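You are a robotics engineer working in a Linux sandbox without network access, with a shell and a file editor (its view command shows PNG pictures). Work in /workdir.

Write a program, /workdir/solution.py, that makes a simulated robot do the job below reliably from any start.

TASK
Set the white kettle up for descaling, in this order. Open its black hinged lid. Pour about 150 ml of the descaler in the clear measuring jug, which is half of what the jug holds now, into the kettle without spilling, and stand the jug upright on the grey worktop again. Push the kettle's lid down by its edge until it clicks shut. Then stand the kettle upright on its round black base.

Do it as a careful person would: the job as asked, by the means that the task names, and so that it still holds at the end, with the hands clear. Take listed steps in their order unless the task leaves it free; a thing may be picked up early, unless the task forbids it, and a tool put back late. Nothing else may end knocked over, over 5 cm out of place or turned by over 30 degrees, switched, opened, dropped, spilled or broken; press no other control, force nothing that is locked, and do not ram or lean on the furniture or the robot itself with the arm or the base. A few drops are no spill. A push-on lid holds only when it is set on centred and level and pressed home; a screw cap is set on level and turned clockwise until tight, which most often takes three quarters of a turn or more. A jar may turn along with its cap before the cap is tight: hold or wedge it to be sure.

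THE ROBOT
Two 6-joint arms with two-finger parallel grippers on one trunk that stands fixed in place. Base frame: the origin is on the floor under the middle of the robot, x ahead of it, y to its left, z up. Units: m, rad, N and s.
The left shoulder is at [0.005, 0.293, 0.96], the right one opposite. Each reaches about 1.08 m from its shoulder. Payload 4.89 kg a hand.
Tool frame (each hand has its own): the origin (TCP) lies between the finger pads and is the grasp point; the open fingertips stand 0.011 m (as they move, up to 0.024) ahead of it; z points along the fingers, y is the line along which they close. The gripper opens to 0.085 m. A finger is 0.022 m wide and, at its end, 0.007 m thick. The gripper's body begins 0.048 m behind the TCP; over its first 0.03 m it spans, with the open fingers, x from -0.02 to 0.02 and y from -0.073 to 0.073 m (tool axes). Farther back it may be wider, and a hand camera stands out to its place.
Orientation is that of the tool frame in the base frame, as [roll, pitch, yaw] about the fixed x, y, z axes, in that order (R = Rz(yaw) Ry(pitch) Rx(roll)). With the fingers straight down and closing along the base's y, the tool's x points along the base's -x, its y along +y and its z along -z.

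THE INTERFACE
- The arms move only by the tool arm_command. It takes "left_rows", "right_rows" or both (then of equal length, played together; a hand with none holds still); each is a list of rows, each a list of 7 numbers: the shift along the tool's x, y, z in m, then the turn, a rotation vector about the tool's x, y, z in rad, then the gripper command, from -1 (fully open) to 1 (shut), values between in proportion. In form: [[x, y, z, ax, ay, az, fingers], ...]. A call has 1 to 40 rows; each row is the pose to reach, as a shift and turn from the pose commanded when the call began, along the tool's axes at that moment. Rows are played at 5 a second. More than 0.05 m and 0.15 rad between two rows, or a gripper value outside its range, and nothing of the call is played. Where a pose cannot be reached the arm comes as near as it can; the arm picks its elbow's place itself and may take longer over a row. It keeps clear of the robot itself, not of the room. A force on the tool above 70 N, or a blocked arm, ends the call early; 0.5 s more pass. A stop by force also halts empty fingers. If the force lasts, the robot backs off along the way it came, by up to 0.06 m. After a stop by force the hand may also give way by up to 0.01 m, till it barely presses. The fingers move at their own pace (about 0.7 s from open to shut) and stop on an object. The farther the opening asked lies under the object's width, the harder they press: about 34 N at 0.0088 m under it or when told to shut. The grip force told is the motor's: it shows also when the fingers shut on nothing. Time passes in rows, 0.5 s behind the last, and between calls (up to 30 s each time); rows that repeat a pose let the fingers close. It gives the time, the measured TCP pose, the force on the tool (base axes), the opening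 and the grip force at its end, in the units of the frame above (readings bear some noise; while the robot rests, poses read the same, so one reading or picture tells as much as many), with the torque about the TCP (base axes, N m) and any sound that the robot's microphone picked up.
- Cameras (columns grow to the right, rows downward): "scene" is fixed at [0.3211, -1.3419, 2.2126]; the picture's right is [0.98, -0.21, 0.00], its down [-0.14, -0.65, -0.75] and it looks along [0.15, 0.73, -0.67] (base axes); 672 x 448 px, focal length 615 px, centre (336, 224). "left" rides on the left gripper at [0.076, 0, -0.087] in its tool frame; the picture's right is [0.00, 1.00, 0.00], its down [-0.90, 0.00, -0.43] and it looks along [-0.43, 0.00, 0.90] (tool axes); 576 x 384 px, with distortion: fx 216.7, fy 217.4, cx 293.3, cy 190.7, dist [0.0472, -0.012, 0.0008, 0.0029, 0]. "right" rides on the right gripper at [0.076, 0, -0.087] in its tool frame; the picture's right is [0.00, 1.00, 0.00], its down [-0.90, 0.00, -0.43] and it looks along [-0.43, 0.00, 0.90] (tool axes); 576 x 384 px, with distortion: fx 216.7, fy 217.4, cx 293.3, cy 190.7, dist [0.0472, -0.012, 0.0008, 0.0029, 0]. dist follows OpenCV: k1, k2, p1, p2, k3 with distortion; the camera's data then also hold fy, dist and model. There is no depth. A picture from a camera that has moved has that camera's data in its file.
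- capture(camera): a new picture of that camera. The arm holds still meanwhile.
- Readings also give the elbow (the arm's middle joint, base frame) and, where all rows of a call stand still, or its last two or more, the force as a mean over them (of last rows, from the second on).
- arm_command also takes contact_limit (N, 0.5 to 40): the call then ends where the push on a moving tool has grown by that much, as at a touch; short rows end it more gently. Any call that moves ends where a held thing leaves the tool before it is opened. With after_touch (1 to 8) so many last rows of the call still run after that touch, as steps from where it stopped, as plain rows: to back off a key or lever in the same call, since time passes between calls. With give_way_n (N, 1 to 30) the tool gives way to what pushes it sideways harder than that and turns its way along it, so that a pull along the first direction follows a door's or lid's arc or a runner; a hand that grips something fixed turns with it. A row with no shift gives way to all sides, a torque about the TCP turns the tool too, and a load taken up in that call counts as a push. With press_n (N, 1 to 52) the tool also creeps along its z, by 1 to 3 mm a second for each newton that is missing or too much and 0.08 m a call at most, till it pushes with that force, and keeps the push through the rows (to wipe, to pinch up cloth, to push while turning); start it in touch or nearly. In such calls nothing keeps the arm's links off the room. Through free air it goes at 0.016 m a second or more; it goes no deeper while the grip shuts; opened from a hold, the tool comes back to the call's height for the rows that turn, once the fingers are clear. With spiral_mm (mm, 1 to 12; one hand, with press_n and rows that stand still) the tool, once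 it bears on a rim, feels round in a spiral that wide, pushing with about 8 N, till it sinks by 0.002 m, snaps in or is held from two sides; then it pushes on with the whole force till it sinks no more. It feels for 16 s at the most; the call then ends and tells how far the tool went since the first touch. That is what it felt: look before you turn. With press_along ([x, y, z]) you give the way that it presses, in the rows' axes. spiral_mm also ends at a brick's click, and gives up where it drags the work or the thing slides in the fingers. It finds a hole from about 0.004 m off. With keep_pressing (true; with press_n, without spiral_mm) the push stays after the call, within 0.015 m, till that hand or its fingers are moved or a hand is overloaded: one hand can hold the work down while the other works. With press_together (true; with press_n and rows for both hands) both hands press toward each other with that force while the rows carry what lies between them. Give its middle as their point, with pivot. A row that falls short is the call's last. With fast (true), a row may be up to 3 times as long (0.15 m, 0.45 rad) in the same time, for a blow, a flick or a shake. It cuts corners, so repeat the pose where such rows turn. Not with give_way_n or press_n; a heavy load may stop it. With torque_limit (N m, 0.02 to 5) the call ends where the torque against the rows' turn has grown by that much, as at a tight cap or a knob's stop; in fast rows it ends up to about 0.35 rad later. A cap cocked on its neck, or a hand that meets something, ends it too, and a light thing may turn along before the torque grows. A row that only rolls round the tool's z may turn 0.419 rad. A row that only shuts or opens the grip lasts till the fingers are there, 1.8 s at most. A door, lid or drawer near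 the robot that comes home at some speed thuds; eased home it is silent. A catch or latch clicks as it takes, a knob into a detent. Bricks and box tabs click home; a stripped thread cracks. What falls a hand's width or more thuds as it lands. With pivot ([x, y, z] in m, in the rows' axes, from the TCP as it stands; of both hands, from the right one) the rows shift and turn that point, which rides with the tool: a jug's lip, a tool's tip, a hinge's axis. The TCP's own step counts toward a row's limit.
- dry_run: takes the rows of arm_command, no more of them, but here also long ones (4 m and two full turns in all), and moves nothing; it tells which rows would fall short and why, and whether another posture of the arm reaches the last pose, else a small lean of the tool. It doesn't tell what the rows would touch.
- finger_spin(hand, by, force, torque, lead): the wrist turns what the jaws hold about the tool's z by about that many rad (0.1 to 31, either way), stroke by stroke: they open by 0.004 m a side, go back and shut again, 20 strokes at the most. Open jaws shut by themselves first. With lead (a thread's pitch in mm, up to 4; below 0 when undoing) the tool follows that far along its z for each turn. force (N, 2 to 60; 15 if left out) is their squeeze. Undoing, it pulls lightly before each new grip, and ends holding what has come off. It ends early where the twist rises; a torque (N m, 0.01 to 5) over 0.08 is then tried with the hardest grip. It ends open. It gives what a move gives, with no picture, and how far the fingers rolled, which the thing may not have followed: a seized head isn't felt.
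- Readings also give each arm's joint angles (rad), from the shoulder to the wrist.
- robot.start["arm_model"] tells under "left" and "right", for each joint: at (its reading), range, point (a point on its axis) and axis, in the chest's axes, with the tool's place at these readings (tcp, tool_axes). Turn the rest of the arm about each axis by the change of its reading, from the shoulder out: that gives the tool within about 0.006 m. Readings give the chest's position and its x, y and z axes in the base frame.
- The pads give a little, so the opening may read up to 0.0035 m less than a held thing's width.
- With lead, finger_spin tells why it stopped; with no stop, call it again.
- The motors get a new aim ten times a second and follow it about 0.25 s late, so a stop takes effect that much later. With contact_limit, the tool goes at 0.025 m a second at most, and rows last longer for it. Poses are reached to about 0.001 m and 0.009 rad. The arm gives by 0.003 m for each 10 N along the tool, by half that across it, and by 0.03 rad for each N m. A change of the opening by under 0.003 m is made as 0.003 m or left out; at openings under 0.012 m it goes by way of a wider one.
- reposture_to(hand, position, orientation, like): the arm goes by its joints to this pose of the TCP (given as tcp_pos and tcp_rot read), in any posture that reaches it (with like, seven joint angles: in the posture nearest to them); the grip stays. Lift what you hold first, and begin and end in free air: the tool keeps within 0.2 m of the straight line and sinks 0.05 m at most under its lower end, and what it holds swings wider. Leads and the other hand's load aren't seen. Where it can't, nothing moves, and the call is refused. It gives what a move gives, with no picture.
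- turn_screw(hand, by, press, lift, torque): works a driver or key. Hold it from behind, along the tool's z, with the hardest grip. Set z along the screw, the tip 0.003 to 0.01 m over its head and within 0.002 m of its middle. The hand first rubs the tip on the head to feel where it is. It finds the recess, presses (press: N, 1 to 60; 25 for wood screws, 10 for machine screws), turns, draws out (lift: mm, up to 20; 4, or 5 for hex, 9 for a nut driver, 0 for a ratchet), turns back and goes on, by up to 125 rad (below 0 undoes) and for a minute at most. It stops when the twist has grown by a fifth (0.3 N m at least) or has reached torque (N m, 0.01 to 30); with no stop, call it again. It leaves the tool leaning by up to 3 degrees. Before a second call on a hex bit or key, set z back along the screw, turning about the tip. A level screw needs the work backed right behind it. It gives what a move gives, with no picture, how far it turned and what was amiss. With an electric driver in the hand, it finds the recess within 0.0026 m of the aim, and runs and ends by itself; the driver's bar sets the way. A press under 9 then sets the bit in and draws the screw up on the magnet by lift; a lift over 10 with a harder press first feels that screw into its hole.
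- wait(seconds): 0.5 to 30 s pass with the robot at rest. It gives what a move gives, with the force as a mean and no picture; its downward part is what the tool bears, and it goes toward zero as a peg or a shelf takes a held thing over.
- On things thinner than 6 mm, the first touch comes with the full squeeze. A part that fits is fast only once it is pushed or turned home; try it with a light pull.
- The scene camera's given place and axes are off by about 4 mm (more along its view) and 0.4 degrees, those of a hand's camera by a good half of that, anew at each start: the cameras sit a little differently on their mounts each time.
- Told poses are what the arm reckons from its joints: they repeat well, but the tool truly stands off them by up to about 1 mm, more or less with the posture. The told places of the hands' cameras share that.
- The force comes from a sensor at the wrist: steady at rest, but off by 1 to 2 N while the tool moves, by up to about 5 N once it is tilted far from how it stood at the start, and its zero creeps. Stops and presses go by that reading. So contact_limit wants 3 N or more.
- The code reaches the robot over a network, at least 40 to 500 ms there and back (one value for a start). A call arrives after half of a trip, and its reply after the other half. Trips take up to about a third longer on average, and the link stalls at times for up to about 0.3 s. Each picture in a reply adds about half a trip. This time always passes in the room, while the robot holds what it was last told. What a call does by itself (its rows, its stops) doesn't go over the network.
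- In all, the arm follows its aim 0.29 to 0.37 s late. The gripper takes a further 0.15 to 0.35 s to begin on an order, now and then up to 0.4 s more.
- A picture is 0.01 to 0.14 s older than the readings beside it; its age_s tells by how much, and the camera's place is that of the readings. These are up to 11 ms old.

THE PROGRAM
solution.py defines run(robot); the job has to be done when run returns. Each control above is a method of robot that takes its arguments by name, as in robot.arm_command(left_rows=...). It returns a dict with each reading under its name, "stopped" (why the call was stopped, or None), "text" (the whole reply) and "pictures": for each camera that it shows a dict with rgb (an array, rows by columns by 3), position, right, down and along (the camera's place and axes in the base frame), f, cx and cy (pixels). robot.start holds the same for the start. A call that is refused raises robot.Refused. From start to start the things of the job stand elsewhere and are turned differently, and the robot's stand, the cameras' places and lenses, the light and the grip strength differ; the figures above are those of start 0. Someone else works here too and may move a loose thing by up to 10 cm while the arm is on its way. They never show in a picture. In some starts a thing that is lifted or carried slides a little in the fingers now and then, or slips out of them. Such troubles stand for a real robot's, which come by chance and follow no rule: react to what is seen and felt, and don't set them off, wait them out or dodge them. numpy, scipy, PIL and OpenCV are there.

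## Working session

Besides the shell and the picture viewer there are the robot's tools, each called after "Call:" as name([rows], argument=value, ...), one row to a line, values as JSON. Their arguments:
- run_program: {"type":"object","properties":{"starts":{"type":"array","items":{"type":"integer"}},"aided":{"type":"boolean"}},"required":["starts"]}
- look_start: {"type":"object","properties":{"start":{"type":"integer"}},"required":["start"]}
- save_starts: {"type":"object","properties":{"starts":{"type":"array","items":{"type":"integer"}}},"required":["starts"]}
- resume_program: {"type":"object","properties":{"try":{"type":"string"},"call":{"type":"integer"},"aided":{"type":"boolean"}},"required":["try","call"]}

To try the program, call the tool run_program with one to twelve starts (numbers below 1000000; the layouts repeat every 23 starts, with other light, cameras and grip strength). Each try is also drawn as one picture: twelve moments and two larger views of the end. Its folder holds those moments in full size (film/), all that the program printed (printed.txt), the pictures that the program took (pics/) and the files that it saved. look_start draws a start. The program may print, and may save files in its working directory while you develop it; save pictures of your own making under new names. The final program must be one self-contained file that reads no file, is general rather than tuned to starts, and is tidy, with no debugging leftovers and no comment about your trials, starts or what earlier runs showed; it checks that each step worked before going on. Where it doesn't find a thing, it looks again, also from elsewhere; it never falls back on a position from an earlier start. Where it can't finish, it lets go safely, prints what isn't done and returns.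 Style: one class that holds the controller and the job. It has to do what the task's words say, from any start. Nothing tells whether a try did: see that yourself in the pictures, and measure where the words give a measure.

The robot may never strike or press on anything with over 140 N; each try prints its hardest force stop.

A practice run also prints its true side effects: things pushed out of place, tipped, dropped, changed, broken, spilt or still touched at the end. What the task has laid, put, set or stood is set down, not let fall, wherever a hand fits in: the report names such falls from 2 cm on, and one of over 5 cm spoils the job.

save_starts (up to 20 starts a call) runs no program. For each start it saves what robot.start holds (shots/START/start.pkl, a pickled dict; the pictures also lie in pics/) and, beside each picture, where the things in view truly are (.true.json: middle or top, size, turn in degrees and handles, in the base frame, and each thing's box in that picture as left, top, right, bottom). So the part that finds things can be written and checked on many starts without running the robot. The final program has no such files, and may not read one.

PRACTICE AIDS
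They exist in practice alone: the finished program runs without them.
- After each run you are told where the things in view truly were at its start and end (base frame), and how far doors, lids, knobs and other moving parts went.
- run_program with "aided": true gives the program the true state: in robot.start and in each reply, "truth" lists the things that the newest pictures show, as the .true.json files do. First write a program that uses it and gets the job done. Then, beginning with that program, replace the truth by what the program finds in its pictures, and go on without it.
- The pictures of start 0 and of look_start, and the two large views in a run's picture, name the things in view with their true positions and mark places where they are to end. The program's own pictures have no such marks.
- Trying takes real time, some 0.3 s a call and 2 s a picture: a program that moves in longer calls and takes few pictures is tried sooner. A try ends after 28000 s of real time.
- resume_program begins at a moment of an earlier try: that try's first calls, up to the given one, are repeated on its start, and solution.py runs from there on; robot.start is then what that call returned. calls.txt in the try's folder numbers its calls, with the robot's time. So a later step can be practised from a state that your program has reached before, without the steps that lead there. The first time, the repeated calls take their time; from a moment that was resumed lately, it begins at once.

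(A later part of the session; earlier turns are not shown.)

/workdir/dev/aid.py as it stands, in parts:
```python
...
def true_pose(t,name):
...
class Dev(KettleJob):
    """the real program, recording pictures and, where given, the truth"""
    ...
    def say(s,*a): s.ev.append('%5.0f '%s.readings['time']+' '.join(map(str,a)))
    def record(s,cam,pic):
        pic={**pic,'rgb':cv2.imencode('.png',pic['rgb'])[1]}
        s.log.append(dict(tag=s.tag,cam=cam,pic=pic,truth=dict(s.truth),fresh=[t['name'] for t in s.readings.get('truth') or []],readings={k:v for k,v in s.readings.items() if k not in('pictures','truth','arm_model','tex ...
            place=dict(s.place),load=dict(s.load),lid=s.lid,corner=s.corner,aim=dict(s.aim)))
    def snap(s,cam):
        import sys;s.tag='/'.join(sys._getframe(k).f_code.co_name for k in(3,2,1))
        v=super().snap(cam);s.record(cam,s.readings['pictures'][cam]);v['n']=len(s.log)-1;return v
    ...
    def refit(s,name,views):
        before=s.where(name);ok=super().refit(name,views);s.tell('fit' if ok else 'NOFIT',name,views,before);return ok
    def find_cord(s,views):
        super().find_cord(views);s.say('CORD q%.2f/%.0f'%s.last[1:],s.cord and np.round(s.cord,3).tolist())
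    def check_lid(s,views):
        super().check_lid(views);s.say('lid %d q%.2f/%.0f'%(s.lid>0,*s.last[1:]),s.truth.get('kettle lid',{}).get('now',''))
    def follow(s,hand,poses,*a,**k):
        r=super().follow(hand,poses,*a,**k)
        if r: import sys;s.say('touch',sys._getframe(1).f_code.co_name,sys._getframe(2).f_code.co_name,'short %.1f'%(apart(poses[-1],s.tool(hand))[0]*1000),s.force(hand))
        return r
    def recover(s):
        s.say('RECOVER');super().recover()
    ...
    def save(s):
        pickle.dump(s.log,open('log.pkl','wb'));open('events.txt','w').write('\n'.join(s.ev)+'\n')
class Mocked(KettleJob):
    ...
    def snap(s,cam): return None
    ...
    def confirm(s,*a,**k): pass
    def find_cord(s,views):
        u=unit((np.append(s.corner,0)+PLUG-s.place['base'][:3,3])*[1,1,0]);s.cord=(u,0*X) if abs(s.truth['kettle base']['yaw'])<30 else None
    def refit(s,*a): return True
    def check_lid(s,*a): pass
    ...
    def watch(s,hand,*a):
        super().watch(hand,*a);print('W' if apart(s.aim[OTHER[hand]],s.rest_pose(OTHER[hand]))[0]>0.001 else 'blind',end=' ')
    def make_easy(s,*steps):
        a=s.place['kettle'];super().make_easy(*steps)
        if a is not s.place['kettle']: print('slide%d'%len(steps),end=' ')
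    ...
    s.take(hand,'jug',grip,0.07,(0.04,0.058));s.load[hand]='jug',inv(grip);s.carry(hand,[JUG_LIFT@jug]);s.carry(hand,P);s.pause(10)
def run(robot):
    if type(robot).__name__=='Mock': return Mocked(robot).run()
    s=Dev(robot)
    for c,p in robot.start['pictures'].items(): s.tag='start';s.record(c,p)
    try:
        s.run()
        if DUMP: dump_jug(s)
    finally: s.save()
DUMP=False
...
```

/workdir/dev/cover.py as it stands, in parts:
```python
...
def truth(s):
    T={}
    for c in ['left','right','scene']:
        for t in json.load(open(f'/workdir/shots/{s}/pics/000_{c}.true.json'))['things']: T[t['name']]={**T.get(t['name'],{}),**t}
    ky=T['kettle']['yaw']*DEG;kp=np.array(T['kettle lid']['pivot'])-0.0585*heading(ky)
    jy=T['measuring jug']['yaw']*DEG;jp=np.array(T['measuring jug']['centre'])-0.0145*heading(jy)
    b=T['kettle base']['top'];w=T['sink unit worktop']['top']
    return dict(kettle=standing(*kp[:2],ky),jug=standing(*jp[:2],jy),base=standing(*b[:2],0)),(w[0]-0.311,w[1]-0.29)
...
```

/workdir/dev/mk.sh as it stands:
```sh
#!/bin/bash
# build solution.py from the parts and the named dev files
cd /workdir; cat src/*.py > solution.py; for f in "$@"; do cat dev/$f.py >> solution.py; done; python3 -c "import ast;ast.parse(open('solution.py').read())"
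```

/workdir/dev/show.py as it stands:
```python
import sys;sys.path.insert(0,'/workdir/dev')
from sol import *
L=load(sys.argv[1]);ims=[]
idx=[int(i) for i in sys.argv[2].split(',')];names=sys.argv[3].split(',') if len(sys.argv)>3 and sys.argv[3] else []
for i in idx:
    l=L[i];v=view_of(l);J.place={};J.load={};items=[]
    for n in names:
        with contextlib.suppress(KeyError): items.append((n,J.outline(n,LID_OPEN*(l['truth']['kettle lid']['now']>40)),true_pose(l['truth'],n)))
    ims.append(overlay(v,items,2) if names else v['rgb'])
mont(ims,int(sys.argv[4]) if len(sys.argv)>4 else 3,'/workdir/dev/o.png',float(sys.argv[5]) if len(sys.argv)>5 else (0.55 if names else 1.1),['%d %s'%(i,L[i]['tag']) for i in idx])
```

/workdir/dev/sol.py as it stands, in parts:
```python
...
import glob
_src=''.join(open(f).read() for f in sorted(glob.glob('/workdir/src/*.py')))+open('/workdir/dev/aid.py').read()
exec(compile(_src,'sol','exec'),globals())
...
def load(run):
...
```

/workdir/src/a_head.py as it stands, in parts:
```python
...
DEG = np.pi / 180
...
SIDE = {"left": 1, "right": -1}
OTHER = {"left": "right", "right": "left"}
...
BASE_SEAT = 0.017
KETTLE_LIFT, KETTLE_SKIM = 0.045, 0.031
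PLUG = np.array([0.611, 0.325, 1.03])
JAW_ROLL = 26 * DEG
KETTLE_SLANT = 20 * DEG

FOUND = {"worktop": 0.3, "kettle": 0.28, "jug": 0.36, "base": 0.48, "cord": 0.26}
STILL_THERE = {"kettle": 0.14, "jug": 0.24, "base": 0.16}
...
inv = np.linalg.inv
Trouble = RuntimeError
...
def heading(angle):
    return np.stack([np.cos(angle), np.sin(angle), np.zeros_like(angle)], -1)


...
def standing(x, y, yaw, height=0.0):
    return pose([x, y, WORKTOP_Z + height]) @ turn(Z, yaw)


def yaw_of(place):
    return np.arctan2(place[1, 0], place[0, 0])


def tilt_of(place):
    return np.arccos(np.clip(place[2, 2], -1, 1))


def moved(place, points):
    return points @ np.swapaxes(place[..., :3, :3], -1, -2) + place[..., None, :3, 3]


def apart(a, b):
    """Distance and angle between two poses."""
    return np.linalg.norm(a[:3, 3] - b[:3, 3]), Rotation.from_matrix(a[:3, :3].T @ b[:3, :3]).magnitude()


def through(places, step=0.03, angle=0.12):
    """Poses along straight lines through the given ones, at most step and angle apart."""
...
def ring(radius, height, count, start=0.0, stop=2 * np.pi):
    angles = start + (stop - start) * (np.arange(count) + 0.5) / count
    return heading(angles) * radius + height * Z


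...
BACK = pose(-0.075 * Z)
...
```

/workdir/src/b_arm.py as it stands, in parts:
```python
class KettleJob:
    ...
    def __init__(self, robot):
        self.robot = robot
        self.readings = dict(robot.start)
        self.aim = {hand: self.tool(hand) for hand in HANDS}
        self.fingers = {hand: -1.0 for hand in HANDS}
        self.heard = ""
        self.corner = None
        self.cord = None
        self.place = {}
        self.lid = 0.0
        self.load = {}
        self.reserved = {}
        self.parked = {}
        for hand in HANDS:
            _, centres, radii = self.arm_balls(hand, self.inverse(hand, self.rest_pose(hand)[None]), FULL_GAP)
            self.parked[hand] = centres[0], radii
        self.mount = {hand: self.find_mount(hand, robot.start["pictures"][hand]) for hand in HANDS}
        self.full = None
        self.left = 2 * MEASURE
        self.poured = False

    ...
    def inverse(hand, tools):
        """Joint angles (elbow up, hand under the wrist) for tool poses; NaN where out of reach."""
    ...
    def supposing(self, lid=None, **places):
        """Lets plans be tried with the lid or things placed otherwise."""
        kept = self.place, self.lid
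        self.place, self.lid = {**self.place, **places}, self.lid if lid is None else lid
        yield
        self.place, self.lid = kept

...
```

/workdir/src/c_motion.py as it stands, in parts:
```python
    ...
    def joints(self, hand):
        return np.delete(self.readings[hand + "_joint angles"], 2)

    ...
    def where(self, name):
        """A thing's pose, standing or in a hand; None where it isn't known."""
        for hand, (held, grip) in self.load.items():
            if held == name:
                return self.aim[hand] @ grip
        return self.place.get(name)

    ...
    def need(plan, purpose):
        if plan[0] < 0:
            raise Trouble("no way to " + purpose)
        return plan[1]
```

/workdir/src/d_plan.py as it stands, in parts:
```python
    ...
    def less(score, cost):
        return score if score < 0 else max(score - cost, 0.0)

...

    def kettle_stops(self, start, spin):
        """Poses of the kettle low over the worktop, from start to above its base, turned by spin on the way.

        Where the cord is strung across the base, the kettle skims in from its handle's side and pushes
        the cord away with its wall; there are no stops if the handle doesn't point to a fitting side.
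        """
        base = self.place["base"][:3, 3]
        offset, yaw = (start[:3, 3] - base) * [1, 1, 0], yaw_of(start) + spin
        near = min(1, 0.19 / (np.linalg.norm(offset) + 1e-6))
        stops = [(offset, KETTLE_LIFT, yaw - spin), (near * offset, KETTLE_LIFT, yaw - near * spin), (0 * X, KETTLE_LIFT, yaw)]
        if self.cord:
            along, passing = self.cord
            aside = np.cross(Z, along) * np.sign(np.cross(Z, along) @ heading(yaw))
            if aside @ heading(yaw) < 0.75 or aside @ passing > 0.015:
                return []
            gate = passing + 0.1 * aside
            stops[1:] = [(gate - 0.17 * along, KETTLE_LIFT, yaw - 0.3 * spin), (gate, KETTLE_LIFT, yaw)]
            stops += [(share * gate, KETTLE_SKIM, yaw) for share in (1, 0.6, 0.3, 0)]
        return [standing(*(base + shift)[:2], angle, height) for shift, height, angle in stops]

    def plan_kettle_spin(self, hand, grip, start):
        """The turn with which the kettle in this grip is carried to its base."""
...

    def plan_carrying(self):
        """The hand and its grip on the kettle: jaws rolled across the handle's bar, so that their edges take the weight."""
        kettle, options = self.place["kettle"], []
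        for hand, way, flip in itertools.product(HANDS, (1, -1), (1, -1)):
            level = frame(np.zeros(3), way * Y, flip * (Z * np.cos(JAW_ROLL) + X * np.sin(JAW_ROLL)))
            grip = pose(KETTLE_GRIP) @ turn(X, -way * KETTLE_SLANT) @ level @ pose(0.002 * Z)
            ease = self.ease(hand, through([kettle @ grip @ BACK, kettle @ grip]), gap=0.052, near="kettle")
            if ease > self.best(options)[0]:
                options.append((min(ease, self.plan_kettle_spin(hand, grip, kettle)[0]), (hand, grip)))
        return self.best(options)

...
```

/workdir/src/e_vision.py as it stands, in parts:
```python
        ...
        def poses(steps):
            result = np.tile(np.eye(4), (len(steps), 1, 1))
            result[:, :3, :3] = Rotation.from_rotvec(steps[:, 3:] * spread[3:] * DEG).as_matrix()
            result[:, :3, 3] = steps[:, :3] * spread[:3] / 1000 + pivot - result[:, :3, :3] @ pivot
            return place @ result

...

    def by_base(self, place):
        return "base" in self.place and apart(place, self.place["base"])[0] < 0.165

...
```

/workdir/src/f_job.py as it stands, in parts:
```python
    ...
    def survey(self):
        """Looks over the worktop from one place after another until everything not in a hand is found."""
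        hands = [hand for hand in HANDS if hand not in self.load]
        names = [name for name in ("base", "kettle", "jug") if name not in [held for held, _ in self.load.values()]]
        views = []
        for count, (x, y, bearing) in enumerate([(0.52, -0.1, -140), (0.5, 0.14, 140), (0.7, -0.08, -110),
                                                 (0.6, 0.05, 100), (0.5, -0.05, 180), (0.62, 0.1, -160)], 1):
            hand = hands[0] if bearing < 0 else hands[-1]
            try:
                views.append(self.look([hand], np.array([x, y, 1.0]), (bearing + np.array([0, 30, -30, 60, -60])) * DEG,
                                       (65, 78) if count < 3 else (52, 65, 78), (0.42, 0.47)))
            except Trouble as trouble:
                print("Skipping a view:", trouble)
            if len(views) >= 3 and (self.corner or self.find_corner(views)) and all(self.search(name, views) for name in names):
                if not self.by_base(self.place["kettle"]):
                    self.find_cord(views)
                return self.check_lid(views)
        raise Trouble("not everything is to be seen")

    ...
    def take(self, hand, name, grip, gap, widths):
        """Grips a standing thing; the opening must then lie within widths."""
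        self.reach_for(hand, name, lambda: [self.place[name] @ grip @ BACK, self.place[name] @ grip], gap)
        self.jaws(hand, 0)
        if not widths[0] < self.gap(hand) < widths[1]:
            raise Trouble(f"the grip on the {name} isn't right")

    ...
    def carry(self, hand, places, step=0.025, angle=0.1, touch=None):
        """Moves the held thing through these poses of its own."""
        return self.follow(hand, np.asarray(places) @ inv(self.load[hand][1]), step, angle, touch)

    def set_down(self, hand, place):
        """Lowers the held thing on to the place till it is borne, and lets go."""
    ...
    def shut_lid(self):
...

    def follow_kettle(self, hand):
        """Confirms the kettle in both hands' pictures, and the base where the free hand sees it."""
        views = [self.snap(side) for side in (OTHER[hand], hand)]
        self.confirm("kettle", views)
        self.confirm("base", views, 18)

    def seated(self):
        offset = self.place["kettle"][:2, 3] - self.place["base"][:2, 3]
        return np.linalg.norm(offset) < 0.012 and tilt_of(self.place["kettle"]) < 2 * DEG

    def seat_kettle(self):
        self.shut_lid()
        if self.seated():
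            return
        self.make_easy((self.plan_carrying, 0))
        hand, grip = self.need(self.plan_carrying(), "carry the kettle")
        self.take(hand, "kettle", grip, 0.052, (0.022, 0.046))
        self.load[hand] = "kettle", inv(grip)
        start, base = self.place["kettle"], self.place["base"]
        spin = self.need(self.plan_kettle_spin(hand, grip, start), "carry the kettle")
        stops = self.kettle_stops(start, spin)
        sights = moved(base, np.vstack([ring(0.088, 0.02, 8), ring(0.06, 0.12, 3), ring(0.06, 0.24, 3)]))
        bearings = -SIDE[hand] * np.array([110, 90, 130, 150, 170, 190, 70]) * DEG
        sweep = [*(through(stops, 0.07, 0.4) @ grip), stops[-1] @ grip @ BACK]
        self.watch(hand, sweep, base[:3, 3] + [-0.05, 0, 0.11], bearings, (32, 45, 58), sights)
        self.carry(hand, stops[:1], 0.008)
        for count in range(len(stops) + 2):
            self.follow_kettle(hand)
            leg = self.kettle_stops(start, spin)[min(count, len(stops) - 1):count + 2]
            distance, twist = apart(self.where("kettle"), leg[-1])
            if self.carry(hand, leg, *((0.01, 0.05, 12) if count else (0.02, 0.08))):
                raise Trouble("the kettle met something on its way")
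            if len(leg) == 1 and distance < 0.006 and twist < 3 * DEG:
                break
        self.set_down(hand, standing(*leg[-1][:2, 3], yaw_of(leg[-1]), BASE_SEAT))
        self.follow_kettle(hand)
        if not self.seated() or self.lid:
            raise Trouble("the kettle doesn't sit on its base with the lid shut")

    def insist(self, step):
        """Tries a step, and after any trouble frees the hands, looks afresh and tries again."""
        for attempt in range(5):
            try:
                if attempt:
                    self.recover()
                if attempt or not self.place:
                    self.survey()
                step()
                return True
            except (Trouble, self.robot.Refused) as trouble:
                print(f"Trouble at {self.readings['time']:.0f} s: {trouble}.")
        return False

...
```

Call:
run_program(starts=[13,16], aided=true)

```text
start 13: the program ran to its end; ended at 73 s after 29 calls; force stops 0; side effects: kettle base was pushed out of place; picture: runs/035_start13/film.png
truly, at the start (base frame, m): kettle lid middle [0.436, -0.038, 1.109], turned to -0.0 degrees (shut 0.0, open 82.0); measuring jug middle [0.431, 0.192, 0.982], turned -23.0 degrees; kettle middle [0.464, -0.039, 1.008], turned -1.0 degrees; sink unit worktop top [0.649, -0.025, 0.91], turned -90.0 degrees; kettle base top [0.85, -0.078, 0.927], turned 11.0 degrees; kettle switch middle [0.487, -0.136, 0.932], turned to -0.0 degrees (shut 0.0, open 14.0)
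truly, at the end (base frame, m): kettle lid middle [0.436, -0.038, 1.109], turned to -0.0 degrees (shut 0.0, open 82.0); measuring jug middle [0.431, 0.192, 0.982], turned -23.0 degrees; kettle middle [0.464, -0.039, 1.008], turned -1.0 degrees; sink unit worktop top [0.649, -0.025, 0.91], turned -90.0 degrees; kettle base top [0.839, -0.066, 0.927], turned 108.0 degrees; kettle base cord middle [0.889, -0.057, 0.969]; kettle base middle [0.839, -0.066, 0.921], turned -162.0 degrees; kettle plug middle [0.949, 0.01, 1.08], turned -90.0 degrees; top left spares cabinet drawer middle [0.875, -0.504, 0.941], slid to 0.0 (shut 0.0, open 0.117); middle left spares cabinet drawer middle [0.875, -0.504, 0.873], slid to 0.0 (shut 0.0, open 0.117); crumpled cloth middle [0.723, 0.171, 0.942], turned -150.0 degrees; washing-up liquid middle [0.891, 0.215, 1.022], turned -80.0 degrees; kettle switch middle [0.487, -0.136, 0.932], turned to -0.0 degrees (shut 0.0, open 14.0); micro switch middle [0.833, -0.53, 0.864], turned -77.0 degrees; bottom left spares cabinet drawer middle [0.875, -0.504, 0.806], slid to 0.0 (shut 0.0, open 0.117); top middle spares cabinet drawer middle [0.875, -0.61, 0.941], slid to 0.0 (shut 0.0, open 0.117)
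truly, parts that move: kettle lid turns from 0 (shut) to 82 (open) degrees: -0 at the start, -0 to -0 on the way, -0 at the end; kettle switch turns from 0 (shut) to 14 (open) degrees: -0 at the start, -0 to -0 on the way, -0 at the end; top left spares cabinet drawer slides from 0 (shut) to 117 (open) mm: 0 at the start, 0 to 0 on the way, 0 at the end; middle left spares cabinet drawer slides from 0 (shut) to 117 (open) mm: 0 at the start, 0 to 0 on the way, 0 at the end; bottom left spares cabinet drawer slides from 0 (shut) to 117 (open) mm: 0 at the start, 0 to 0 on the way, 0 at the end; top middle spares cabinet drawer slides from 0 (shut) to 117 (open) mm: 0 at the start, 0 to 0 on the way, 0 at the end
base [0.85, -0.078, 0.927] 101.0 cord [0.854, -0.068, 0.975]
[(0.3, 'r', 1, 60, 0.25), (0.1, 'r', 1, 60, 0.15), (1.2, 'r', 1, 75, 0.25), (0.9, 'r', 1, 75, 0.15), (1.2, 'r', -1, 45, 0.25), (0.9, 'r', -1, 45, 0.15), (1.2, 'r', -1, 60, 0.25), (0.9, 'r', -1, 60, 0.15), (1.2, 'r', -1, 75, 0.25), (0.9, 'r', -1, 75, 0.15)]
False
gap 0.0053 [1.4 1.1 2.9]
gap 0.0044 [0.2 1.6 4.3] base [0.847, -0.075, 0.921] 132.0 cord [0.87, -0.077, 0.972]
gap 0.004 [-1.3  0.5  5.3] base [0.844, -0.071, 0.921] 164.0 cord [0.881, -0.069, 0.969]
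gap 0.0035 [-2.4 -1.2  6.4] base [0.839, -0.066, 0.921] -162.0 cord [0.889, -0.057, 0.969]
base [0.839, -0.066, 0.921] -162.0 cord [0.889, -0.057, 0.969]

start 16: the program ran to its end; ended at 70 s after 29 calls; force stops 0; side effects: kettle base was pushed out of place; picture: runs/035_start16/film.png
truly, at the start (base frame, m): kettle lid middle [0.535, -0.199, 1.109], turned to -0.0 degrees (shut 0.0, open 82.0); measuring jug middle [0.525, 0.055, 0.982], turned -86.0 degrees; kettle middle [0.532, -0.171, 1.008], turned 97.0 degrees; sink unit worktop top [0.699, -0.075, 0.91], turned -90.0 degrees; kettle base top [0.876, -0.101, 0.927], turned -2.0 degrees
truly, at the end (base frame, m): kettle lid middle [0.535, -0.199, 1.109], turned to -0.0 degrees (shut 0.0, open 82.0); measuring jug middle [0.525, 0.055, 0.982], turned -86.0 degrees; kettle middle [0.532, -0.171, 1.008], turned 97.0 degrees; sink unit worktop top [0.699, -0.075, 0.91], turned -90.0 degrees; kettle base top [0.871, -0.086, 0.927], turned 95.0 degrees; kettle base cord middle [0.922, -0.088, 0.97]; kettle base middle [0.871, -0.086, 0.921], turned -175.0 degrees; kettle plug middle [0.999, -0.04, 1.08], turned -90.0 degrees; kettle switch middle [0.624, -0.135, 0.932], turned to -0.0 degrees (shut 0.0, open 14.0); crumpled cloth middle [0.773, 0.121, 0.942], turned -150.0 degrees; washing-up liquid middle [0.941, 0.165, 1.022], turned -80.0 degrees; top left spares cabinet drawer middle [0.925, -0.554, 0.941], slid to 0.0 (shut 0.0, open 0.117); top sink unit drawer middle [0.636, -0.095, 0.779], slid to 0.0 (shut 0.0, open 0.475); middle left spares cabinet drawer middle [0.925, -0.554, 0.873], slid to 0.0 (shut 0.0, open 0.117); bottom left spares cabinet drawer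 middle [0.925, -0.554, 0.806], slid to 0.0 (shut 0.0, open 0.117)
truly, parts that move: kettle lid turns from 0 (shut) to 82 (open) degrees: -0 at the start, -0 to -0 on the way, -0 at the end; kettle switch turns from 0 (shut) to 14 (open) degrees: -0 at the start, -0 to -0 on the way, -0 at the end; top sink unit drawer slides from 0 (shut) to 475 (open) mm: 0 at the start, 0 to 0 on the way, 0 at the end; second sink unit drawer slides from 0 (shut) to 475 (open) mm: 0 at the start, 0 to 0 on the way, 0 at the end; top left spares cabinet drawer slides from 0 (shut) to 117 (open) mm: 0 at the start, 0 to 0 on the way, 0 at the end; middle left spares cabinet drawer slides from 0 (shut) to 117 (open) mm: 0 at the start, 0 to 0 on the way, 0 at the end; bottom left spares cabinet drawer slides from 0 (shut) to 117 (open) mm: 0 at the start, 0 to 0 on the way, 0 at the end
base [0.876, -0.101, 0.927] 88.0 cord [0.885, -0.094, 0.975]
[(0.0, 'r', 1, 45, 0.15), (0.9, 'r', 1, 60, 0.15), (0.7, 'r', 1, 75, 0.15), (0.9, 'r', -1, 45, 0.15), (0.9, 'r', -1, 60, 0.15), (0.3, 'r', -1, 75, 0.15)]
False
gap 0.0071 [1.5 1.6 2.5]
gap 0.0069 [-1.2  0.1  1.7] base [0.874, -0.098, 0.921] 118.0 cord [0.898, -0.105, 0.971]
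gap 0.0064 [-1.6 -0.1  5.5] base [0.873, -0.093, 0.921] 152.0 cord [0.911, -0.099, 0.969]
gap 0.006 [-2.2 -0.5  5.4] base [0.871, -0.086, 0.921] -175.0 cord [0.922, -0.088, 0.97]
base [0.871, -0.086, 0.921] -175.0 cord [0.922, -0.088, 0.97]
```

```bash
cd /workdir; cat > /tmp/t3.py <<'E'
import numpy as np
D=[('035/13',11,(-11,12),97,1,0),('035/16',-2,(-5,15),97,1,0),('026/16',-2,(-2,-8),-82,0,0),('026/7',90,(9,-29),37,1,0),('030',11,(-30,81),-58,0,0),('033',11,(22,-35),80,0,1),('027e',11,(22,-54),91,1,0),('027@105',11,(22,-2),31,0,0),('025/13',11,(19,36),48,0,1),('025/16',-2,(46,56),3,0,1)]
for use in (0,1):
    best=[]
    for ex in range(-100,101,2):
        for ey in range(-100,101,2):
            e=ex+1j*ey;d=[(abs(complex(*c)+e*np.exp(1j*np.radians(y))*(np.exp(1j*np.radians(t))-1)),f) for n,y,c,t,f,on in D if use or not on]
            best.append((min(x for x,f in d if f)-max(x for x,f in d if not f),ex,ey,max(x for x,f in d if not f)))
    print(np.round(sorted(best)[-3:],1))
E
python3 /tmp/t3.py; python3 dev/show.py 035_start13 12,13,14 "" 3 0.8; cp dev/o.png /tmp/a.png; python3 dev/show.py 035_start16 12,13,14 "" 3 0.8; python3 -c "
import cv2,numpy as np;cv2.imwrite('/workdir/dev/o.png',np.vstack([cv2.imread('/tmp/a.png'),cv2.imread('/workdir/dev/o.png')]))"
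```

```text
[[-3.3 18.  32.  55.4]
 [-3.3 14.  36.  57.3]
 [-3.1 16.  34.  56.2]]
[[-12.3  18.   44.   71.8]
 [-12.1  20.   44.   71.9]
 [-11.9  22.   44.   72. ]]
```

View /workdir/dev/o.png

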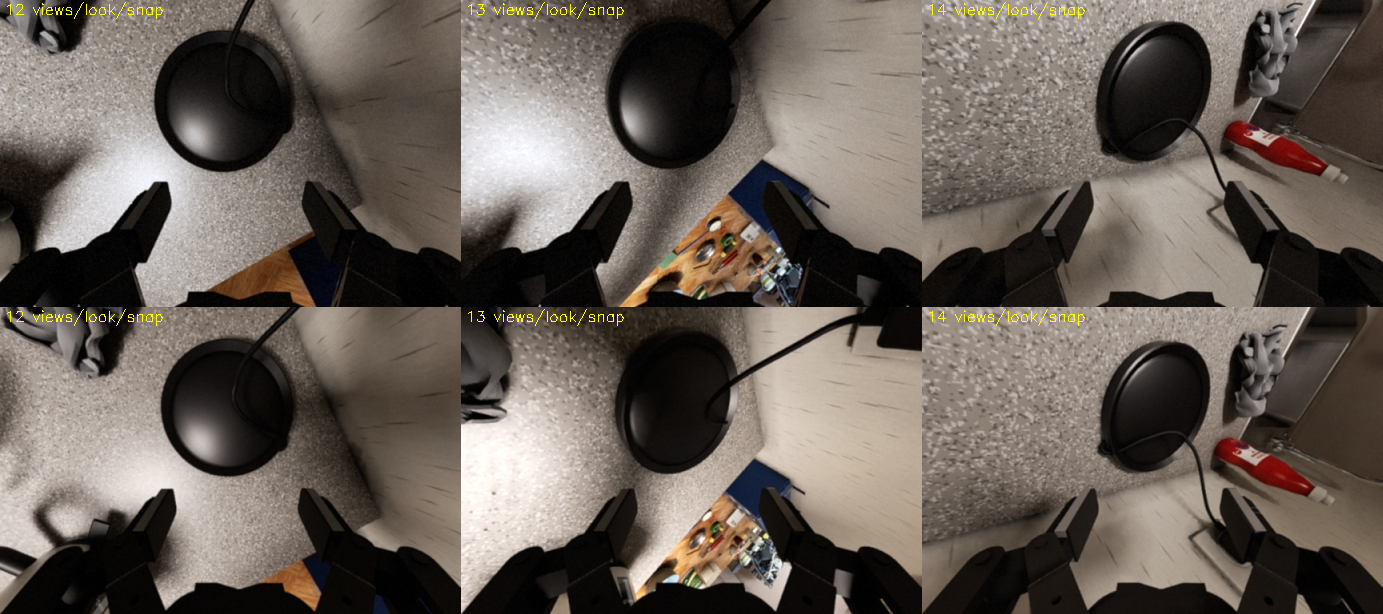

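```bash
cd /workdir; grep -n "" runs/025_start16/events.txt | sed -n 45,75p | cut -c1-150; sed -n 88,104p runs/025_start16/calls.txt | tr '\n' ';'
```

```text
45:  178 fit gauge/check_hold 29 jug* q0.58/49 mv [0 0 0|-0.1 -0.1 -1.0] err [0 -1 0|-1.2 -0.3 -2.1] gap51.7/36
46:  178 level tilt 44.1 148.0 10.5/1.0
47:  182 fit gauge/check_hold 30 jug* q0.57/49 mv [0 0 0|0.2 -0.0 0.0] err [0 -1 0|-1.2 -0.3 -1.6] gap51.7/36
48:  182 level tilt 41.0 148.0 10.6/2.2
49:  182 GAUGE expected 148 read 148
50:  190 fit pour/put_jug_back 31 jug* q0.58/53 mv [-2 -2 -3|-0.4 0.7 0.9] err [0 -1 1|-0.4 -0.3 -1.0] gap49.1/38
51:  195 fit pour/put_jug_back 32 jug* q0.66/53 mv [1 2 -5|1.0 -0.5 2.4] err [0 2 0|0.9 -0.2 -1.9] gap48.4/35
52:  200 touch carry set_down short 25.1 [ 0.1 -0.2 -2.6]
53:  214 fit inspect/look 33 jug q0.47/96 mv [0 -1 0|-0.0 -0.0 0.6] err [-1 -1 0|-0.0 -0.0 -1.9]
54:  219 fit shut_lid/reach_for 34 kettle q0.36/128 mv [4 2 1|-0.1 0.1 -0.3] err [4 3 1|-0.1 0.1 -1.1]
55:  231 touch shut_lid insist short 10.8 [-0.1  1.1  0.9]
56:  236 fit inspect/look 35 kettle q0.53/116 mv [-5 -2 1|0.1 -0.0 1.3] err [-1 1 1|0.1 -0.0 0.2]
57:  236 lid 0 q0.02/27 -0.0
58:  245 fit take/reach_for 36 kettle q0.62/53 mv [2 0 2|0.0 0.0 -1.6] err [1 1 2|0.0 0.0 -1.4]
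59:  261 fit seat_kettle/follow_kettle 38 kettle* q0.53/98 mv [-3 -4 3|0.7 2.7 2.5] err [0 -5 -2|0.2 0.1 1.1] gap35.6/39
60:  261 fit seat_kettle/follow_kettle 38 base q0.56/75 mv [-1 -3 0|-0.0 -0.0 -0.6] err [-2 2 0|-0.0 0.0 -122.4]
61:  266 fit seat_kettle/follow_kettle 40 kettle* q0.41/131 mv [0 14 0|2.3 0.7 -3.5] err [-1 1 -3|0.8 0.8 -0.7] gap35.6/39
62:  266 fit seat_kettle/follow_kettle 40 base q0.55/63 mv [1 0 -1|0.0 0.0 -0.3] err [-2 1 -1|0.0 0.0 -122.7]
63:  277 fit seat_kettle/follow_kettle 42 kettle* q0.42/123 mv [2 -18 6|-2.9 -1.7 5.5] err [3 -4 0|0.0 -1.2 1.4] gap35.6/39
64:  277 fit seat_kettle/follow_kettle 42 base q0.47/29 mv [-16 10 0|0.0 0.0 1.7] err [-1 2 0|0.0 -0.0 -121.1]
65:  281 fit seat_kettle/follow_kettle 44 kettle* q0.44/125 mv [0 -10 1|-1.4 0.3 3.2] err [3 -2 -1|0.8 -1.4 0.5] gap35.6/39
66:  281 fit seat_kettle/follow_kettle 44 base q0.44/26 mv [-11 8 0|-0.0 -0.0 1.7] err [-2 1 0|-0.0 0.0 -119.4]
67:  284 fit seat_kettle/follow_kettle 46 kettle* q0.43/122 mv [-1 -12 0|-2.4 0.5 3.7] err [1 -2 -1|0.9 -1.0 0.3] gap35.6/39
68:  284 fit seat_kettle/follow_kettle 46 base q0.49/24 mv [-8 5 0|0.0 0.0 1.0] err [-2 2 0|0.0 -0.0 -118.4]
69:  291 touch carry set_down short 40.0 [ -3.6   0.1 -17.4]
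70:  296 fit seat_kettle/follow_kettle 48 kettle q0.34/139 mv [-6 -16 2|0.0 0.0 4.0] err [1 -4 -5|-1.6 -0.5 -0.3]
71:  296 NOFIT seat_kettle/follow_kettle 48 base q0.22/26 mv [-12 13 0|0.0 -0.0 -0.8] err [7 -20 0|-0.0 -0.0 -119.2]
72:  296 MISS seat_kettle/follow_kettle 48 base q0.32/26 err [-141 189 0|0.0 0.0 -39.7]
73:  296 RECOVER
74:  330 search survey/look 51 kettle q0.40/376 err [3 0 -8|-1.6 -0.5 0.2]
75:  330 search survey/look 51 base q0.50/67 err [-3 -4 0|0.0 0.0 41.9]
88 201.8 s arm_command;89 205.6 s arm_command;90 211.1 s arm_command;91 213.9 s arm_command;92 214.1 s capture;93 219.0 s arm_command;94 219.4 s capture;95 221.1 s arm_command;96 224.2 s arm_command;97 229.0 s arm_command;98 230.9 s arm_command;99 232.4 s arm_command;100 235.5 s arm_command;101 235.7 s capture;102 244.9 s arm_command;103 245.1 s capture;104 246.7 s arm_command;
```

```bash
cd /workdir; cp -r src /tmp/src_before_gate; python3 - <<'E'
import re
def sub(f,a,b):
    s=open(f).read();assert s.count(a)==1,(f,a,s.count(a));open(f,'w').write(s.replace(a,b))
def between(f,a,b,new):
    s=open(f).read();i=s.index(a);j=s.index(b,i);open(f,'w').write(s[:i]+new+s[j:])
between('src/d_plan.py','    def kettle_stops(','    def plan_carrying(','''    def kettle_stops(self, start, spin, bearing):
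        """Poses of the kettle low over the worktop: at start, before the base at a bearing, and on to above its middle."""
        base, yaw = self.place["base"][:3, 3], yaw_of(start)
        reach = min(0.19, np.linalg.norm((start[:3, 3] - base)[:2]))
        stops = [(start[:3, 3], 0, KETTLE_LIFT)]
        stops += [(base + share * reach * heading(bearing), turned * spin, height) for share, turned, height in
                  [(1, 0.7, KETTLE_LIFT), (0.4, 1, KETTLE_LIFT), (0, 1, KETTLE_LIFT), (0, 1, KETTLE_HOVER)]]
        return [standing(*point[:2], yaw + turned, height) for point, turned, height in stops]

    def plan_kettle_way(self, hand, grip, start):
        """The turn with which the kettle in this grip is carried to its base, and the bearing from which it comes in.

        It best comes in facing the wall, so that a cord in its way is brushed to the back.
        """
        x, y = start[:2, 3] - self.place["base"][:2, 3]
        ways = [(0.15 * abs(spin) + cost, spin, bearing) for spin in np.arange(-160, 161, 20) * DEG
                for cost, bearing in [(0, GATE), (0.6, np.arctan2(y, x))]]
        found = -1.0, None
        for cost, *way in sorted(ways):
            if 2 - cost > found[0]:
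                stops = self.kettle_stops(start, *way)
                ease = self.ease(hand, through(stops, 0.04, 0.25) @ grip, gap=0.045, near="base", load=("kettle", inv(grip)))
                if ease - cost > found[0]:
                    seated = standing(*stops[-1][:2, 3], yaw_of(stops[-1]), BASE_SEAT)
                    with self.supposing(kettle=seated):
                        leave = self.ease(hand, through([seated @ grip, seated @ grip @ BACK]), gap=0.052, near="kettle")
                    found = self.best([found, (self.less(min(ease, leave), cost), way)])
        return found

''')
sub('src/d_plan.py','self.plan_kettle_spin(hand, grip, kettle)','self.plan_kettle_way(hand, grip, kettle)')
between('src/e_vision.py','    def find_cord(','    def by_base(','')
sub('src/a_head.py','KETTLE_LIFT, KETTLE_SKIM = 0.045, 0.031\nPLUG = np.array([0.611, 0.325, 1.03])\n','KETTLE_LIFT, KETTLE_HOVER = 0.045, 0.031\nGATE = 165 * DEG\n')
sub('src/a_head.py',', "cord": 0.26','');sub('src/a_head.py','        self.cord = None\n','')
sub('src/f_job.py','''                if not self.by_base(self.place["kettle"]):
                    self.find_cord(views)
''','')
between('src/f_job.py','    def follow_kettle(','    def insist(','''    def follow_kettle(self, hand):
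        """Confirms the kettle in both hands' pictures, and the base where the free hand sees it past the kettle."""
        views = [self.snap(side) for side in (OTHER[hand], hand)]
        self.confirm("kettle", views)
        if self.by_base(self.where("kettle")):
            self.refit("base", views)
        else:
            self.confirm("base", views, 18)

    def seated(self):
        offset = self.place["kettle"][:2, 3] - self.place["base"][:2, 3]
        return np.linalg.norm(offset) < 0.01 and tilt_of(self.place["kettle"]) < 4.5 * DEG

    def seat_kettle(self):
        self.shut_lid()
        if self.seated():
            return
        self.make_easy((self.plan_carrying, 0))
        hand, grip = self.need(self.plan_carrying(), "carry the kettle")
        self.take(hand, "kettle", grip, 0.052, (0.022, 0.046))
        self.load[hand] = "kettle", inv(grip)
        start, base = self.place["kettle"], self.place["base"]
        way = self.need(self.plan_kettle_way(hand, grip, start), "carry the kettle")
        stops = self.kettle_stops(start, *way)
        sights = moved(base, np.vstack([ring(0.088, 0.02, 8), ring(0.06, 0.12, 3), ring(0.06, 0.24, 3)]))
        bearings = -SIDE[hand] * np.array([110, 90, 130, 150, 170, 190, 70]) * DEG
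        sweep = [*(through(stops, 0.07, 0.4) @ grip), stops[-1] @ grip @ BACK]
        self.watch(hand, sweep, base[:3, 3] + [-0.05, 0, 0.11], bearings, (32, 45, 58), sights)
        self.carry(hand, stops[:1], 0.008)
        for count in range(12):
            self.follow_kettle(hand)
            leg = self.kettle_stops(start, *way)[min(count, len(stops) - 1):count + 2]
            distance, twist = apart(self.where("kettle"), leg[-1])
            if self.carry(hand, leg, *((0.01, 0.05, 12) if count else (0.02, 0.08))):
                raise Trouble("the kettle met something on its way")
            if len(leg) == 1 and distance < 0.005 and twist < 3 * DEG:
                break
        self.set_down(hand, standing(*leg[-1][:2, 3], yaw_of(leg[-1]), BASE_SEAT))
        self.follow_kettle(hand)
        if not self.seated() or self.lid:
            raise Trouble("the kettle doesn't sit on its base with the lid shut")

''')
between('dev/aid.py','    def find_cord(s,views):\n        super()','    def check_lid(s,views):\n        super','')
between('dev/aid.py','    def find_cord(s,views):\n        u=','    def refit(s,*a): return True','')
sub('dev/aid.py',"""        r=super().follow(hand,poses,*a,**k)
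""","""        before=s.aim[hand]
        try: r=super().follow(hand,poses,*a,**k)
        except Trouble as t:
            s.say('FOLLOW',t,hand,'from',s.inverse(hand,before[None]).round(2),'to',s.inverse(hand,np.array(poses[-1:])).round(2),'at',np.round(s.readings[hand+'_joint angles'],2),'other',np.round(s.joints(OTHER[hand]),2),repr(s.readings['text'][:300]),'\\n',s.inverse(hand,np.array(poses)).round(2)[::max(1,len(poses)//10)]);raise
""")
open('dev/x4.py','w').write('''def run(robot):
    s=Dev(robot)
    for c,p in robot.start['pictures'].items(): s.tag='start';s.record(c,p)
    try:
        s.insist(s.seat_kettle);s.recover();s.survey()
        t=s.truth['kettle base'];K=true_pose(s.truth,'kettle');print('base',t.get('top') or t['centre'],t['yaw']+90*('top' in t),'kettle',K[:3,3].round(3),'tilt %.1f'%(tilt_of(K)/DEG),'cord',s.truth['kettle base cord']['centre'])
    finally: s.save()
''')
E
cat dev/mockall.sh; dev/mk.sh aid; time dev/mockall.sh 2>&1 | tail -30
```

```text
#!/bin/bash
cd /tmp && (python3 /workdir/dev/mock.py $(seq ${1:-0} $((${1:-0}+11))) > /tmp/m1.txt 2>&1 & python3 /workdir/dev/mock.py $(seq $((${1:-0}+12)) ${2:-22}) > /tmp/m2.txt 2>&1; wait); cat /tmp/m1.txt /tmp/m2.txt | tr '\n' ' ' | sed 's/cpu [0-9.]* /&\n/g; s/Poured 150 ml of 300 ml./P/g'
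0: Traceback (most recent call last):   File "/workdir/dev/mock.py", line 33, in <module>     print(s,end=': ');m=Mock(s);t=time.time();ns['run'](m);print('  sim %.0f calls %d cpu %.1f'%(m.r['time'],m.n,time.time()-t))                                               ~~~~~~~~~^^^   File "solution.py", line 1428, in run     if type(robot).__name__=='Mock': return Mocked(robot).run()                                             ~~~~~~~~~~~~~~~~~^^   File "solution.py", line 1317, in run     while steps and self.insist(steps[0][1]):                     ~~~~~~~~~~~^^^^^^^^^^^^^   File "solution.py", line 1307, in insist     self.survey()     ~~~~~~~~~~~^^   File "solution.py", line 1028, in survey     self.find_cord(views)     ~~~~~~~~~~~~~~^^^^^^^   File "solution.py", line 1406, in find_cord     u=unit((np.append(s.corner,0)+PLUG-s.place['base'][:3,3])*[1,1,0]);s.cord=(u,0*X) if abs(s.truth['kettle base']['yaw'])<30 else None                                   ^^^^ NameError: name 'PLUG' is not defined 12: Traceback (most recent call last):   File "/workdir/dev/mock.py", line 33, in <module>     print(s,end=': ');m=Mock(s);t=time.time();ns['run'](m);print('  sim %.0f calls %d cpu %.1f'%(m.r['time'],m.n,time.time()-t))                                               ~~~~~~~~~^^^   File "solution.py", line 1428, in run     if type(robot).__name__=='Mock': return Mocked(robot).run()                                             ~~~~~~~~~~~~~~~~~^^   File "solution.py", line 1317, in run     while steps and self.insist(steps[0][1]):                     ~~~~~~~~~~~^^^^^^^^^^^^^   File "solution.py", line 1307, in insist     self.survey()     ~~~~~~~~~~~^^   File "solution.py", line 1028, in survey     self.find_cord(views)     ~~~~~~~~~~~~~~^^^^^^^   File "solution.py", line 1406, in find_cord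     u=unit((np.append(s.corner,0)+PLUG-s.place['base'][:3,3])*[1,1,0]);s.cord=(u,0*X) if abs(s.truth['kettle base']['yaw'])<30 else None                                   ^^^^ NameError: name 'PLUG' is not defined Traceback (most recent call last):
  File "<stdin>", line 39, in <module>
  File "<stdin>", line 3, in sub
AssertionError: ('src/a_head.py', '        self.cord = None\n', 0)

real	0m0.835s
user	0m1.470s
sys	0m0.133s
```

```bash
cd /workdir; cat > dev/ed.py <<'E'
def sub(f,a,b):
    s=open(f).read();assert s.count(a)==1,(f,a,s.count(a));open(f,'w').write(s.replace(a,b))
def between(f,a,b,new):
    s=open(f).read();i=s.index(a);j=s.index(b,i);open(f,'w').write(s[:i]+new+s[j:])
E
python3 - <<'E'
import sys;sys.path.insert(0,'dev')
from ed import *
sub('src/b_arm.py','        self.cord = None\n','')
sub('src/f_job.py','''                if not self.by_base(self.place["kettle"]):
                    self.find_cord(views)
''','')
between('src/f_job.py','    def follow_kettle(','    def insist(','''    def follow_kettle(self, hand):
        """Confirms the kettle in both hands' pictures, and the base where the free hand sees it past the kettle."""
        views = [self.snap(side) for side in (OTHER[hand], hand)]
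        self.confirm("kettle", views)
        if self.by_base(self.where("kettle")):
            self.refit("base", views)
        else:
            self.confirm("base", views, 18)

    def seated(self):
        offset = self.place["kettle"][:2, 3] - self.place["base"][:2, 3]
        return np.linalg.norm(offset) < 0.01 and tilt_of(self.place["kettle"]) < 4.5 * DEG

    def seat_kettle(self):
        self.shut_lid()
        if self.seated():
            return
        self.make_easy((self.plan_carrying, 0))
        hand, grip = self.need(self.plan_carrying(), "carry the kettle")
        self.take(hand, "kettle", grip, 0.052, (0.022, 0.046))
        self.load[hand] = "kettle", inv(grip)
        start, base = self.place["kettle"], self.place["base"]
        way = self.need(self.plan_kettle_way(hand, grip, start), "carry the kettle")
        stops = self.kettle_stops(start, *way)
        sights = moved(base, np.vstack([ring(0.088, 0.02, 8), ring(0.06, 0.12, 3), ring(0.06, 0.24, 3)]))
        bearings = -SIDE[hand] * np.array([110, 90, 130, 150, 170, 190, 70]) * DEG
        sweep = [*(through(stops, 0.07, 0.4) @ grip), stops[-1] @ grip @ BACK]
        self.watch(hand, sweep, base[:3, 3] + [-0.05, 0, 0.11], bearings, (32, 45, 58), sights)
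        self.carry(hand, stops[:1], 0.008)
        for count in range(12):
            self.follow_kettle(hand)
            leg = self.kettle_stops(start, *way)[min(count, len(stops) - 1):count + 2]
            distance, twist = apart(self.where("kettle"), leg[-1])
            if self.carry(hand, leg, *((0.01, 0.05, 12) if count else (0.02, 0.08))):
                raise Trouble("the kettle met something on its way")
            if len(leg) == 1 and distance < 0.005 and twist < 3 * DEG:
                break
        self.set_down(hand, standing(*leg[-1][:2, 3], yaw_of(leg[-1]), BASE_SEAT))
        self.follow_kettle(hand)
        if not self.seated() or self.lid:
            raise Trouble("the kettle doesn't sit on its base with the lid shut")

''')
between('dev/aid.py','    def find_cord(s,views):\n        super()','    def check_lid(s,views):\n        super','')
between('dev/aid.py','    def find_cord(s,views):\n        u=','    def refit(s,*a): return True','')
sub('dev/aid.py',"""        r=super().follow(hand,poses,*a,**k)
""","""        before=s.aim[hand]
        try: r=super().follow(hand,poses,*a,**k)
        except Trouble as t:
            s.say('FOLLOW',t,hand,'from',s.inverse(hand,before[None]).round(2),'to',s.inverse(hand,np.array(poses[-1:])).round(2),'at',np.round(s.readings[hand+'_joint angles'],2),'other',np.round(s.joints(OTHER[hand]),2),repr(s.readings['text'][:300]),'\\n',s.inverse(hand,np.array(poses)).round(2)[::max(1,len(poses)//10)]);raise
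""")
open('dev/x4.py','w').write('''def run(robot):
    s=Dev(robot)
    for c,p in robot.start['pictures'].items(): s.tag='start';s.record(c,p)
    try:
        s.insist(s.seat_kettle);s.recover();s.survey()
        t=s.truth['kettle base'];K=true_pose(s.truth,'kettle');print('base',t.get('top') or t['centre'],t['yaw']+90*('top' in t),'kettle',K[:3,3].round(3),'tilt %.1f'%(tilt_of(K)/DEG),'cord',s.truth['kettle base cord']['centre'])
    finally: s.save()
''')
E
dev/mk.sh aid; time dev/mockall.sh 2>&1 | tail -30
```

```text
0: slide4 W P W Done.   sim 215 calls 86 cpu 7.7 
1: W P W Done.   sim 189 calls 76 cpu 3.8 
2: slide4 W P W Done.   sim 221 calls 86 cpu 5.1 
3: slide4 routeX1.1 W P W Done.   sim 214 calls 84 cpu 4.5 
4: slide4 W P W Done.   sim 208 calls 84 cpu 6.6 
5: W P W Done.   sim 187 calls 76 cpu 3.0 
6: slide4 W P W Done.   sim 208 calls 84 cpu 3.3 
7: slide4 slide1 W P slide1 W Done.   sim 281 calls 105 cpu 18.2 
8: slide4 W P W Done.   sim 201 calls 84 cpu 8.7 
9: slide4 W P W Done.   sim 210 calls 84 cpu 14.5 
10: slide4 W P W Done.   sim 206 calls 84 cpu 13.7 
11: slide4 W P W Done.   sim 211 calls 86 cpu 16.8 
12: slide4 W P W Done.   sim 203 calls 84 cpu 4.1 
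13: slide4 W P W Done.   sim 210 calls 86 cpu 4.9 
14: slide4 route1.1 W P W Done.   sim 220 calls 85 cpu 5.2 
15: slide4 W P W Done.   sim 211 calls 84 cpu 3.4 
16: slide4 W P W Done.   sim 219 calls 85 cpu 8.2 
17: slide4 W P W Done.   sim 199 calls 84 cpu 3.2 
18: slide4 W P W Done.   sim 205 calls 84 cpu 2.6 
19: W P W Done.   sim 188 calls 76 cpu 3.0 
20: slide4 W P W Done.   sim 211 calls 84 cpu 3.8 
21: W P W Done.   sim 177 calls 76 cpu 2.8 
22: slide4 W P W Done.   sim 211 calls 86 cpu 15.1 
real	1m46.398s
user	2m42.206s
sys	0m0.196s
```

```bash
cd /workdir; dev/mk.sh aid x4
```

```text
(no output)
```

Call:
run_program(starts=[13,16], aided=true)

```text
start 13: the program ran to its end; ended at 326 s after 122 calls; force stops 0; side effects: none; picture: runs/036_start13/film.png
truly, at the start (base frame, m): kettle lid middle [0.436, -0.038, 1.109], turned to -0.0 degrees (shut 0.0, open 82.0); measuring jug middle [0.431, 0.192, 0.982], turned -23.0 degrees; kettle middle [0.464, -0.039, 1.008], turned -1.0 degrees; sink unit worktop top [0.649, -0.025, 0.91], turned -90.0 degrees; kettle base top [0.85, -0.078, 0.927], turned 11.0 degrees; kettle switch middle [0.487, -0.136, 0.932], turned to -0.0 degrees (shut 0.0, open 14.0)
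truly, at the end (base frame, m): kettle lid middle [0.858, -0.043, 1.129], turned to -0.0 degrees (shut 0.0, open 82.0); measuring jug middle [0.431, 0.192, 0.982], turned -23.0 degrees; kettle middle [0.873, -0.071, 1.029], turned -68.0 degrees; sink unit worktop top [0.649, -0.025, 0.91], turned -90.0 degrees; kettle switch middle [0.796, -0.131, 0.951], turned to 0.0 degrees (shut 0.0, open 14.0); kettle plug middle [0.949, 0.01, 1.08], turned -90.0 degrees; kettle base cord middle [0.913, -0.063, 0.957]; kettle base middle [0.87, -0.046, 0.921], turned 145.0 degrees
truly, parts that move: kettle lid turns from 0 (shut) to 82 (open) degrees: -0 at the start, -0 to -0 on the way, -0 at the end; kettle switch turns from 0 (shut) to 14 (open) degrees: -0 at the start, -0 to -0 on the way, 0 at the end; top left spares cabinet drawer slides from 0 (shut) to 117 (open) mm: 0 at the start, 0 to 0 on the way, 0 at the end; middle left spares cabinet drawer slides from 0 (shut) to 117 (open) mm: 0 at the start, 0 to 0 on the way, 0 at the end; bottom left spares cabinet drawer slides from 0 (shut) to 117 (open) mm: 0 at the start, 0 to 0 on the way, 0 at the end; tap spout turns from 0 (shut) to 60 (open) degrees: 0 at the start, 0 to 0 on the way, 0 at the end; tap lever turns from 0 (shut) to 40 (open) degrees: -0 at the start, -0 to -0 on the way, -0 at the end
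Trouble at 75 s: the kettle met something on its way.
Trouble at 170 s: the kettle met something on its way.
base [0.87, -0.046, 0.921] 145.0 kettle [ 0.865 -0.046  0.93 ] tilt 2.3 cord [0.913, -0.063, 0.957]

start 16: the program ran to its end; ended at 152 s after 61 calls; force stops 0; side effects: none; picture: runs/036_start16/film.png
truly, at the start (base frame, m): kettle lid middle [0.535, -0.199, 1.109], turned to -0.0 degrees (shut 0.0, open 82.0); measuring jug middle [0.525, 0.055, 0.982], turned -86.0 degrees; kettle middle [0.532, -0.171, 1.008], turned 97.0 degrees; sink unit worktop top [0.699, -0.075, 0.91], turned -90.0 degrees; kettle base top [0.876, -0.101, 0.927], turned -2.0 degrees
truly, at the end (base frame, m): kettle lid middle [0.892, -0.098, 1.134], turned to -0.0 degrees (shut 0.0, open 82.0); measuring jug middle [0.525, 0.055, 0.982], turned -86.0 degrees; kettle middle [0.875, -0.076, 1.033], turned 137.0 degrees; sink unit worktop top [0.699, -0.075, 0.91], turned -90.0 degrees; box of wood screws middle [0.911, -0.42, 1.506], turned -90.0 degrees; kettle plug middle [0.999, -0.04, 1.08], turned -90.0 degrees; kettle base cord middle [0.927, -0.075, 0.955]
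truly, parts that move: kettle lid turns from 0 (shut) to 82 (open) degrees: -0 at the start, -0 to -0 on the way, -0 at the end; kettle switch turns from 0 (shut) to 14 (open) degrees: -0 at the start, -0 to -0 on the way, 0 at the end; top sink unit drawer slides from 0 (shut) to 475 (open) mm: 0 at the start, 0 to 0 on the way, 0 at the end; second sink unit drawer slides from 0 (shut) to 475 (open) mm: 0 at the start, 0 to 0 on the way, 0 at the end
base [0.922, -0.073, 0.927] 93.0 kettle [ 0.9   -0.094  0.936] tilt 2.6 cord [0.927, -0.075, 0.955]
```

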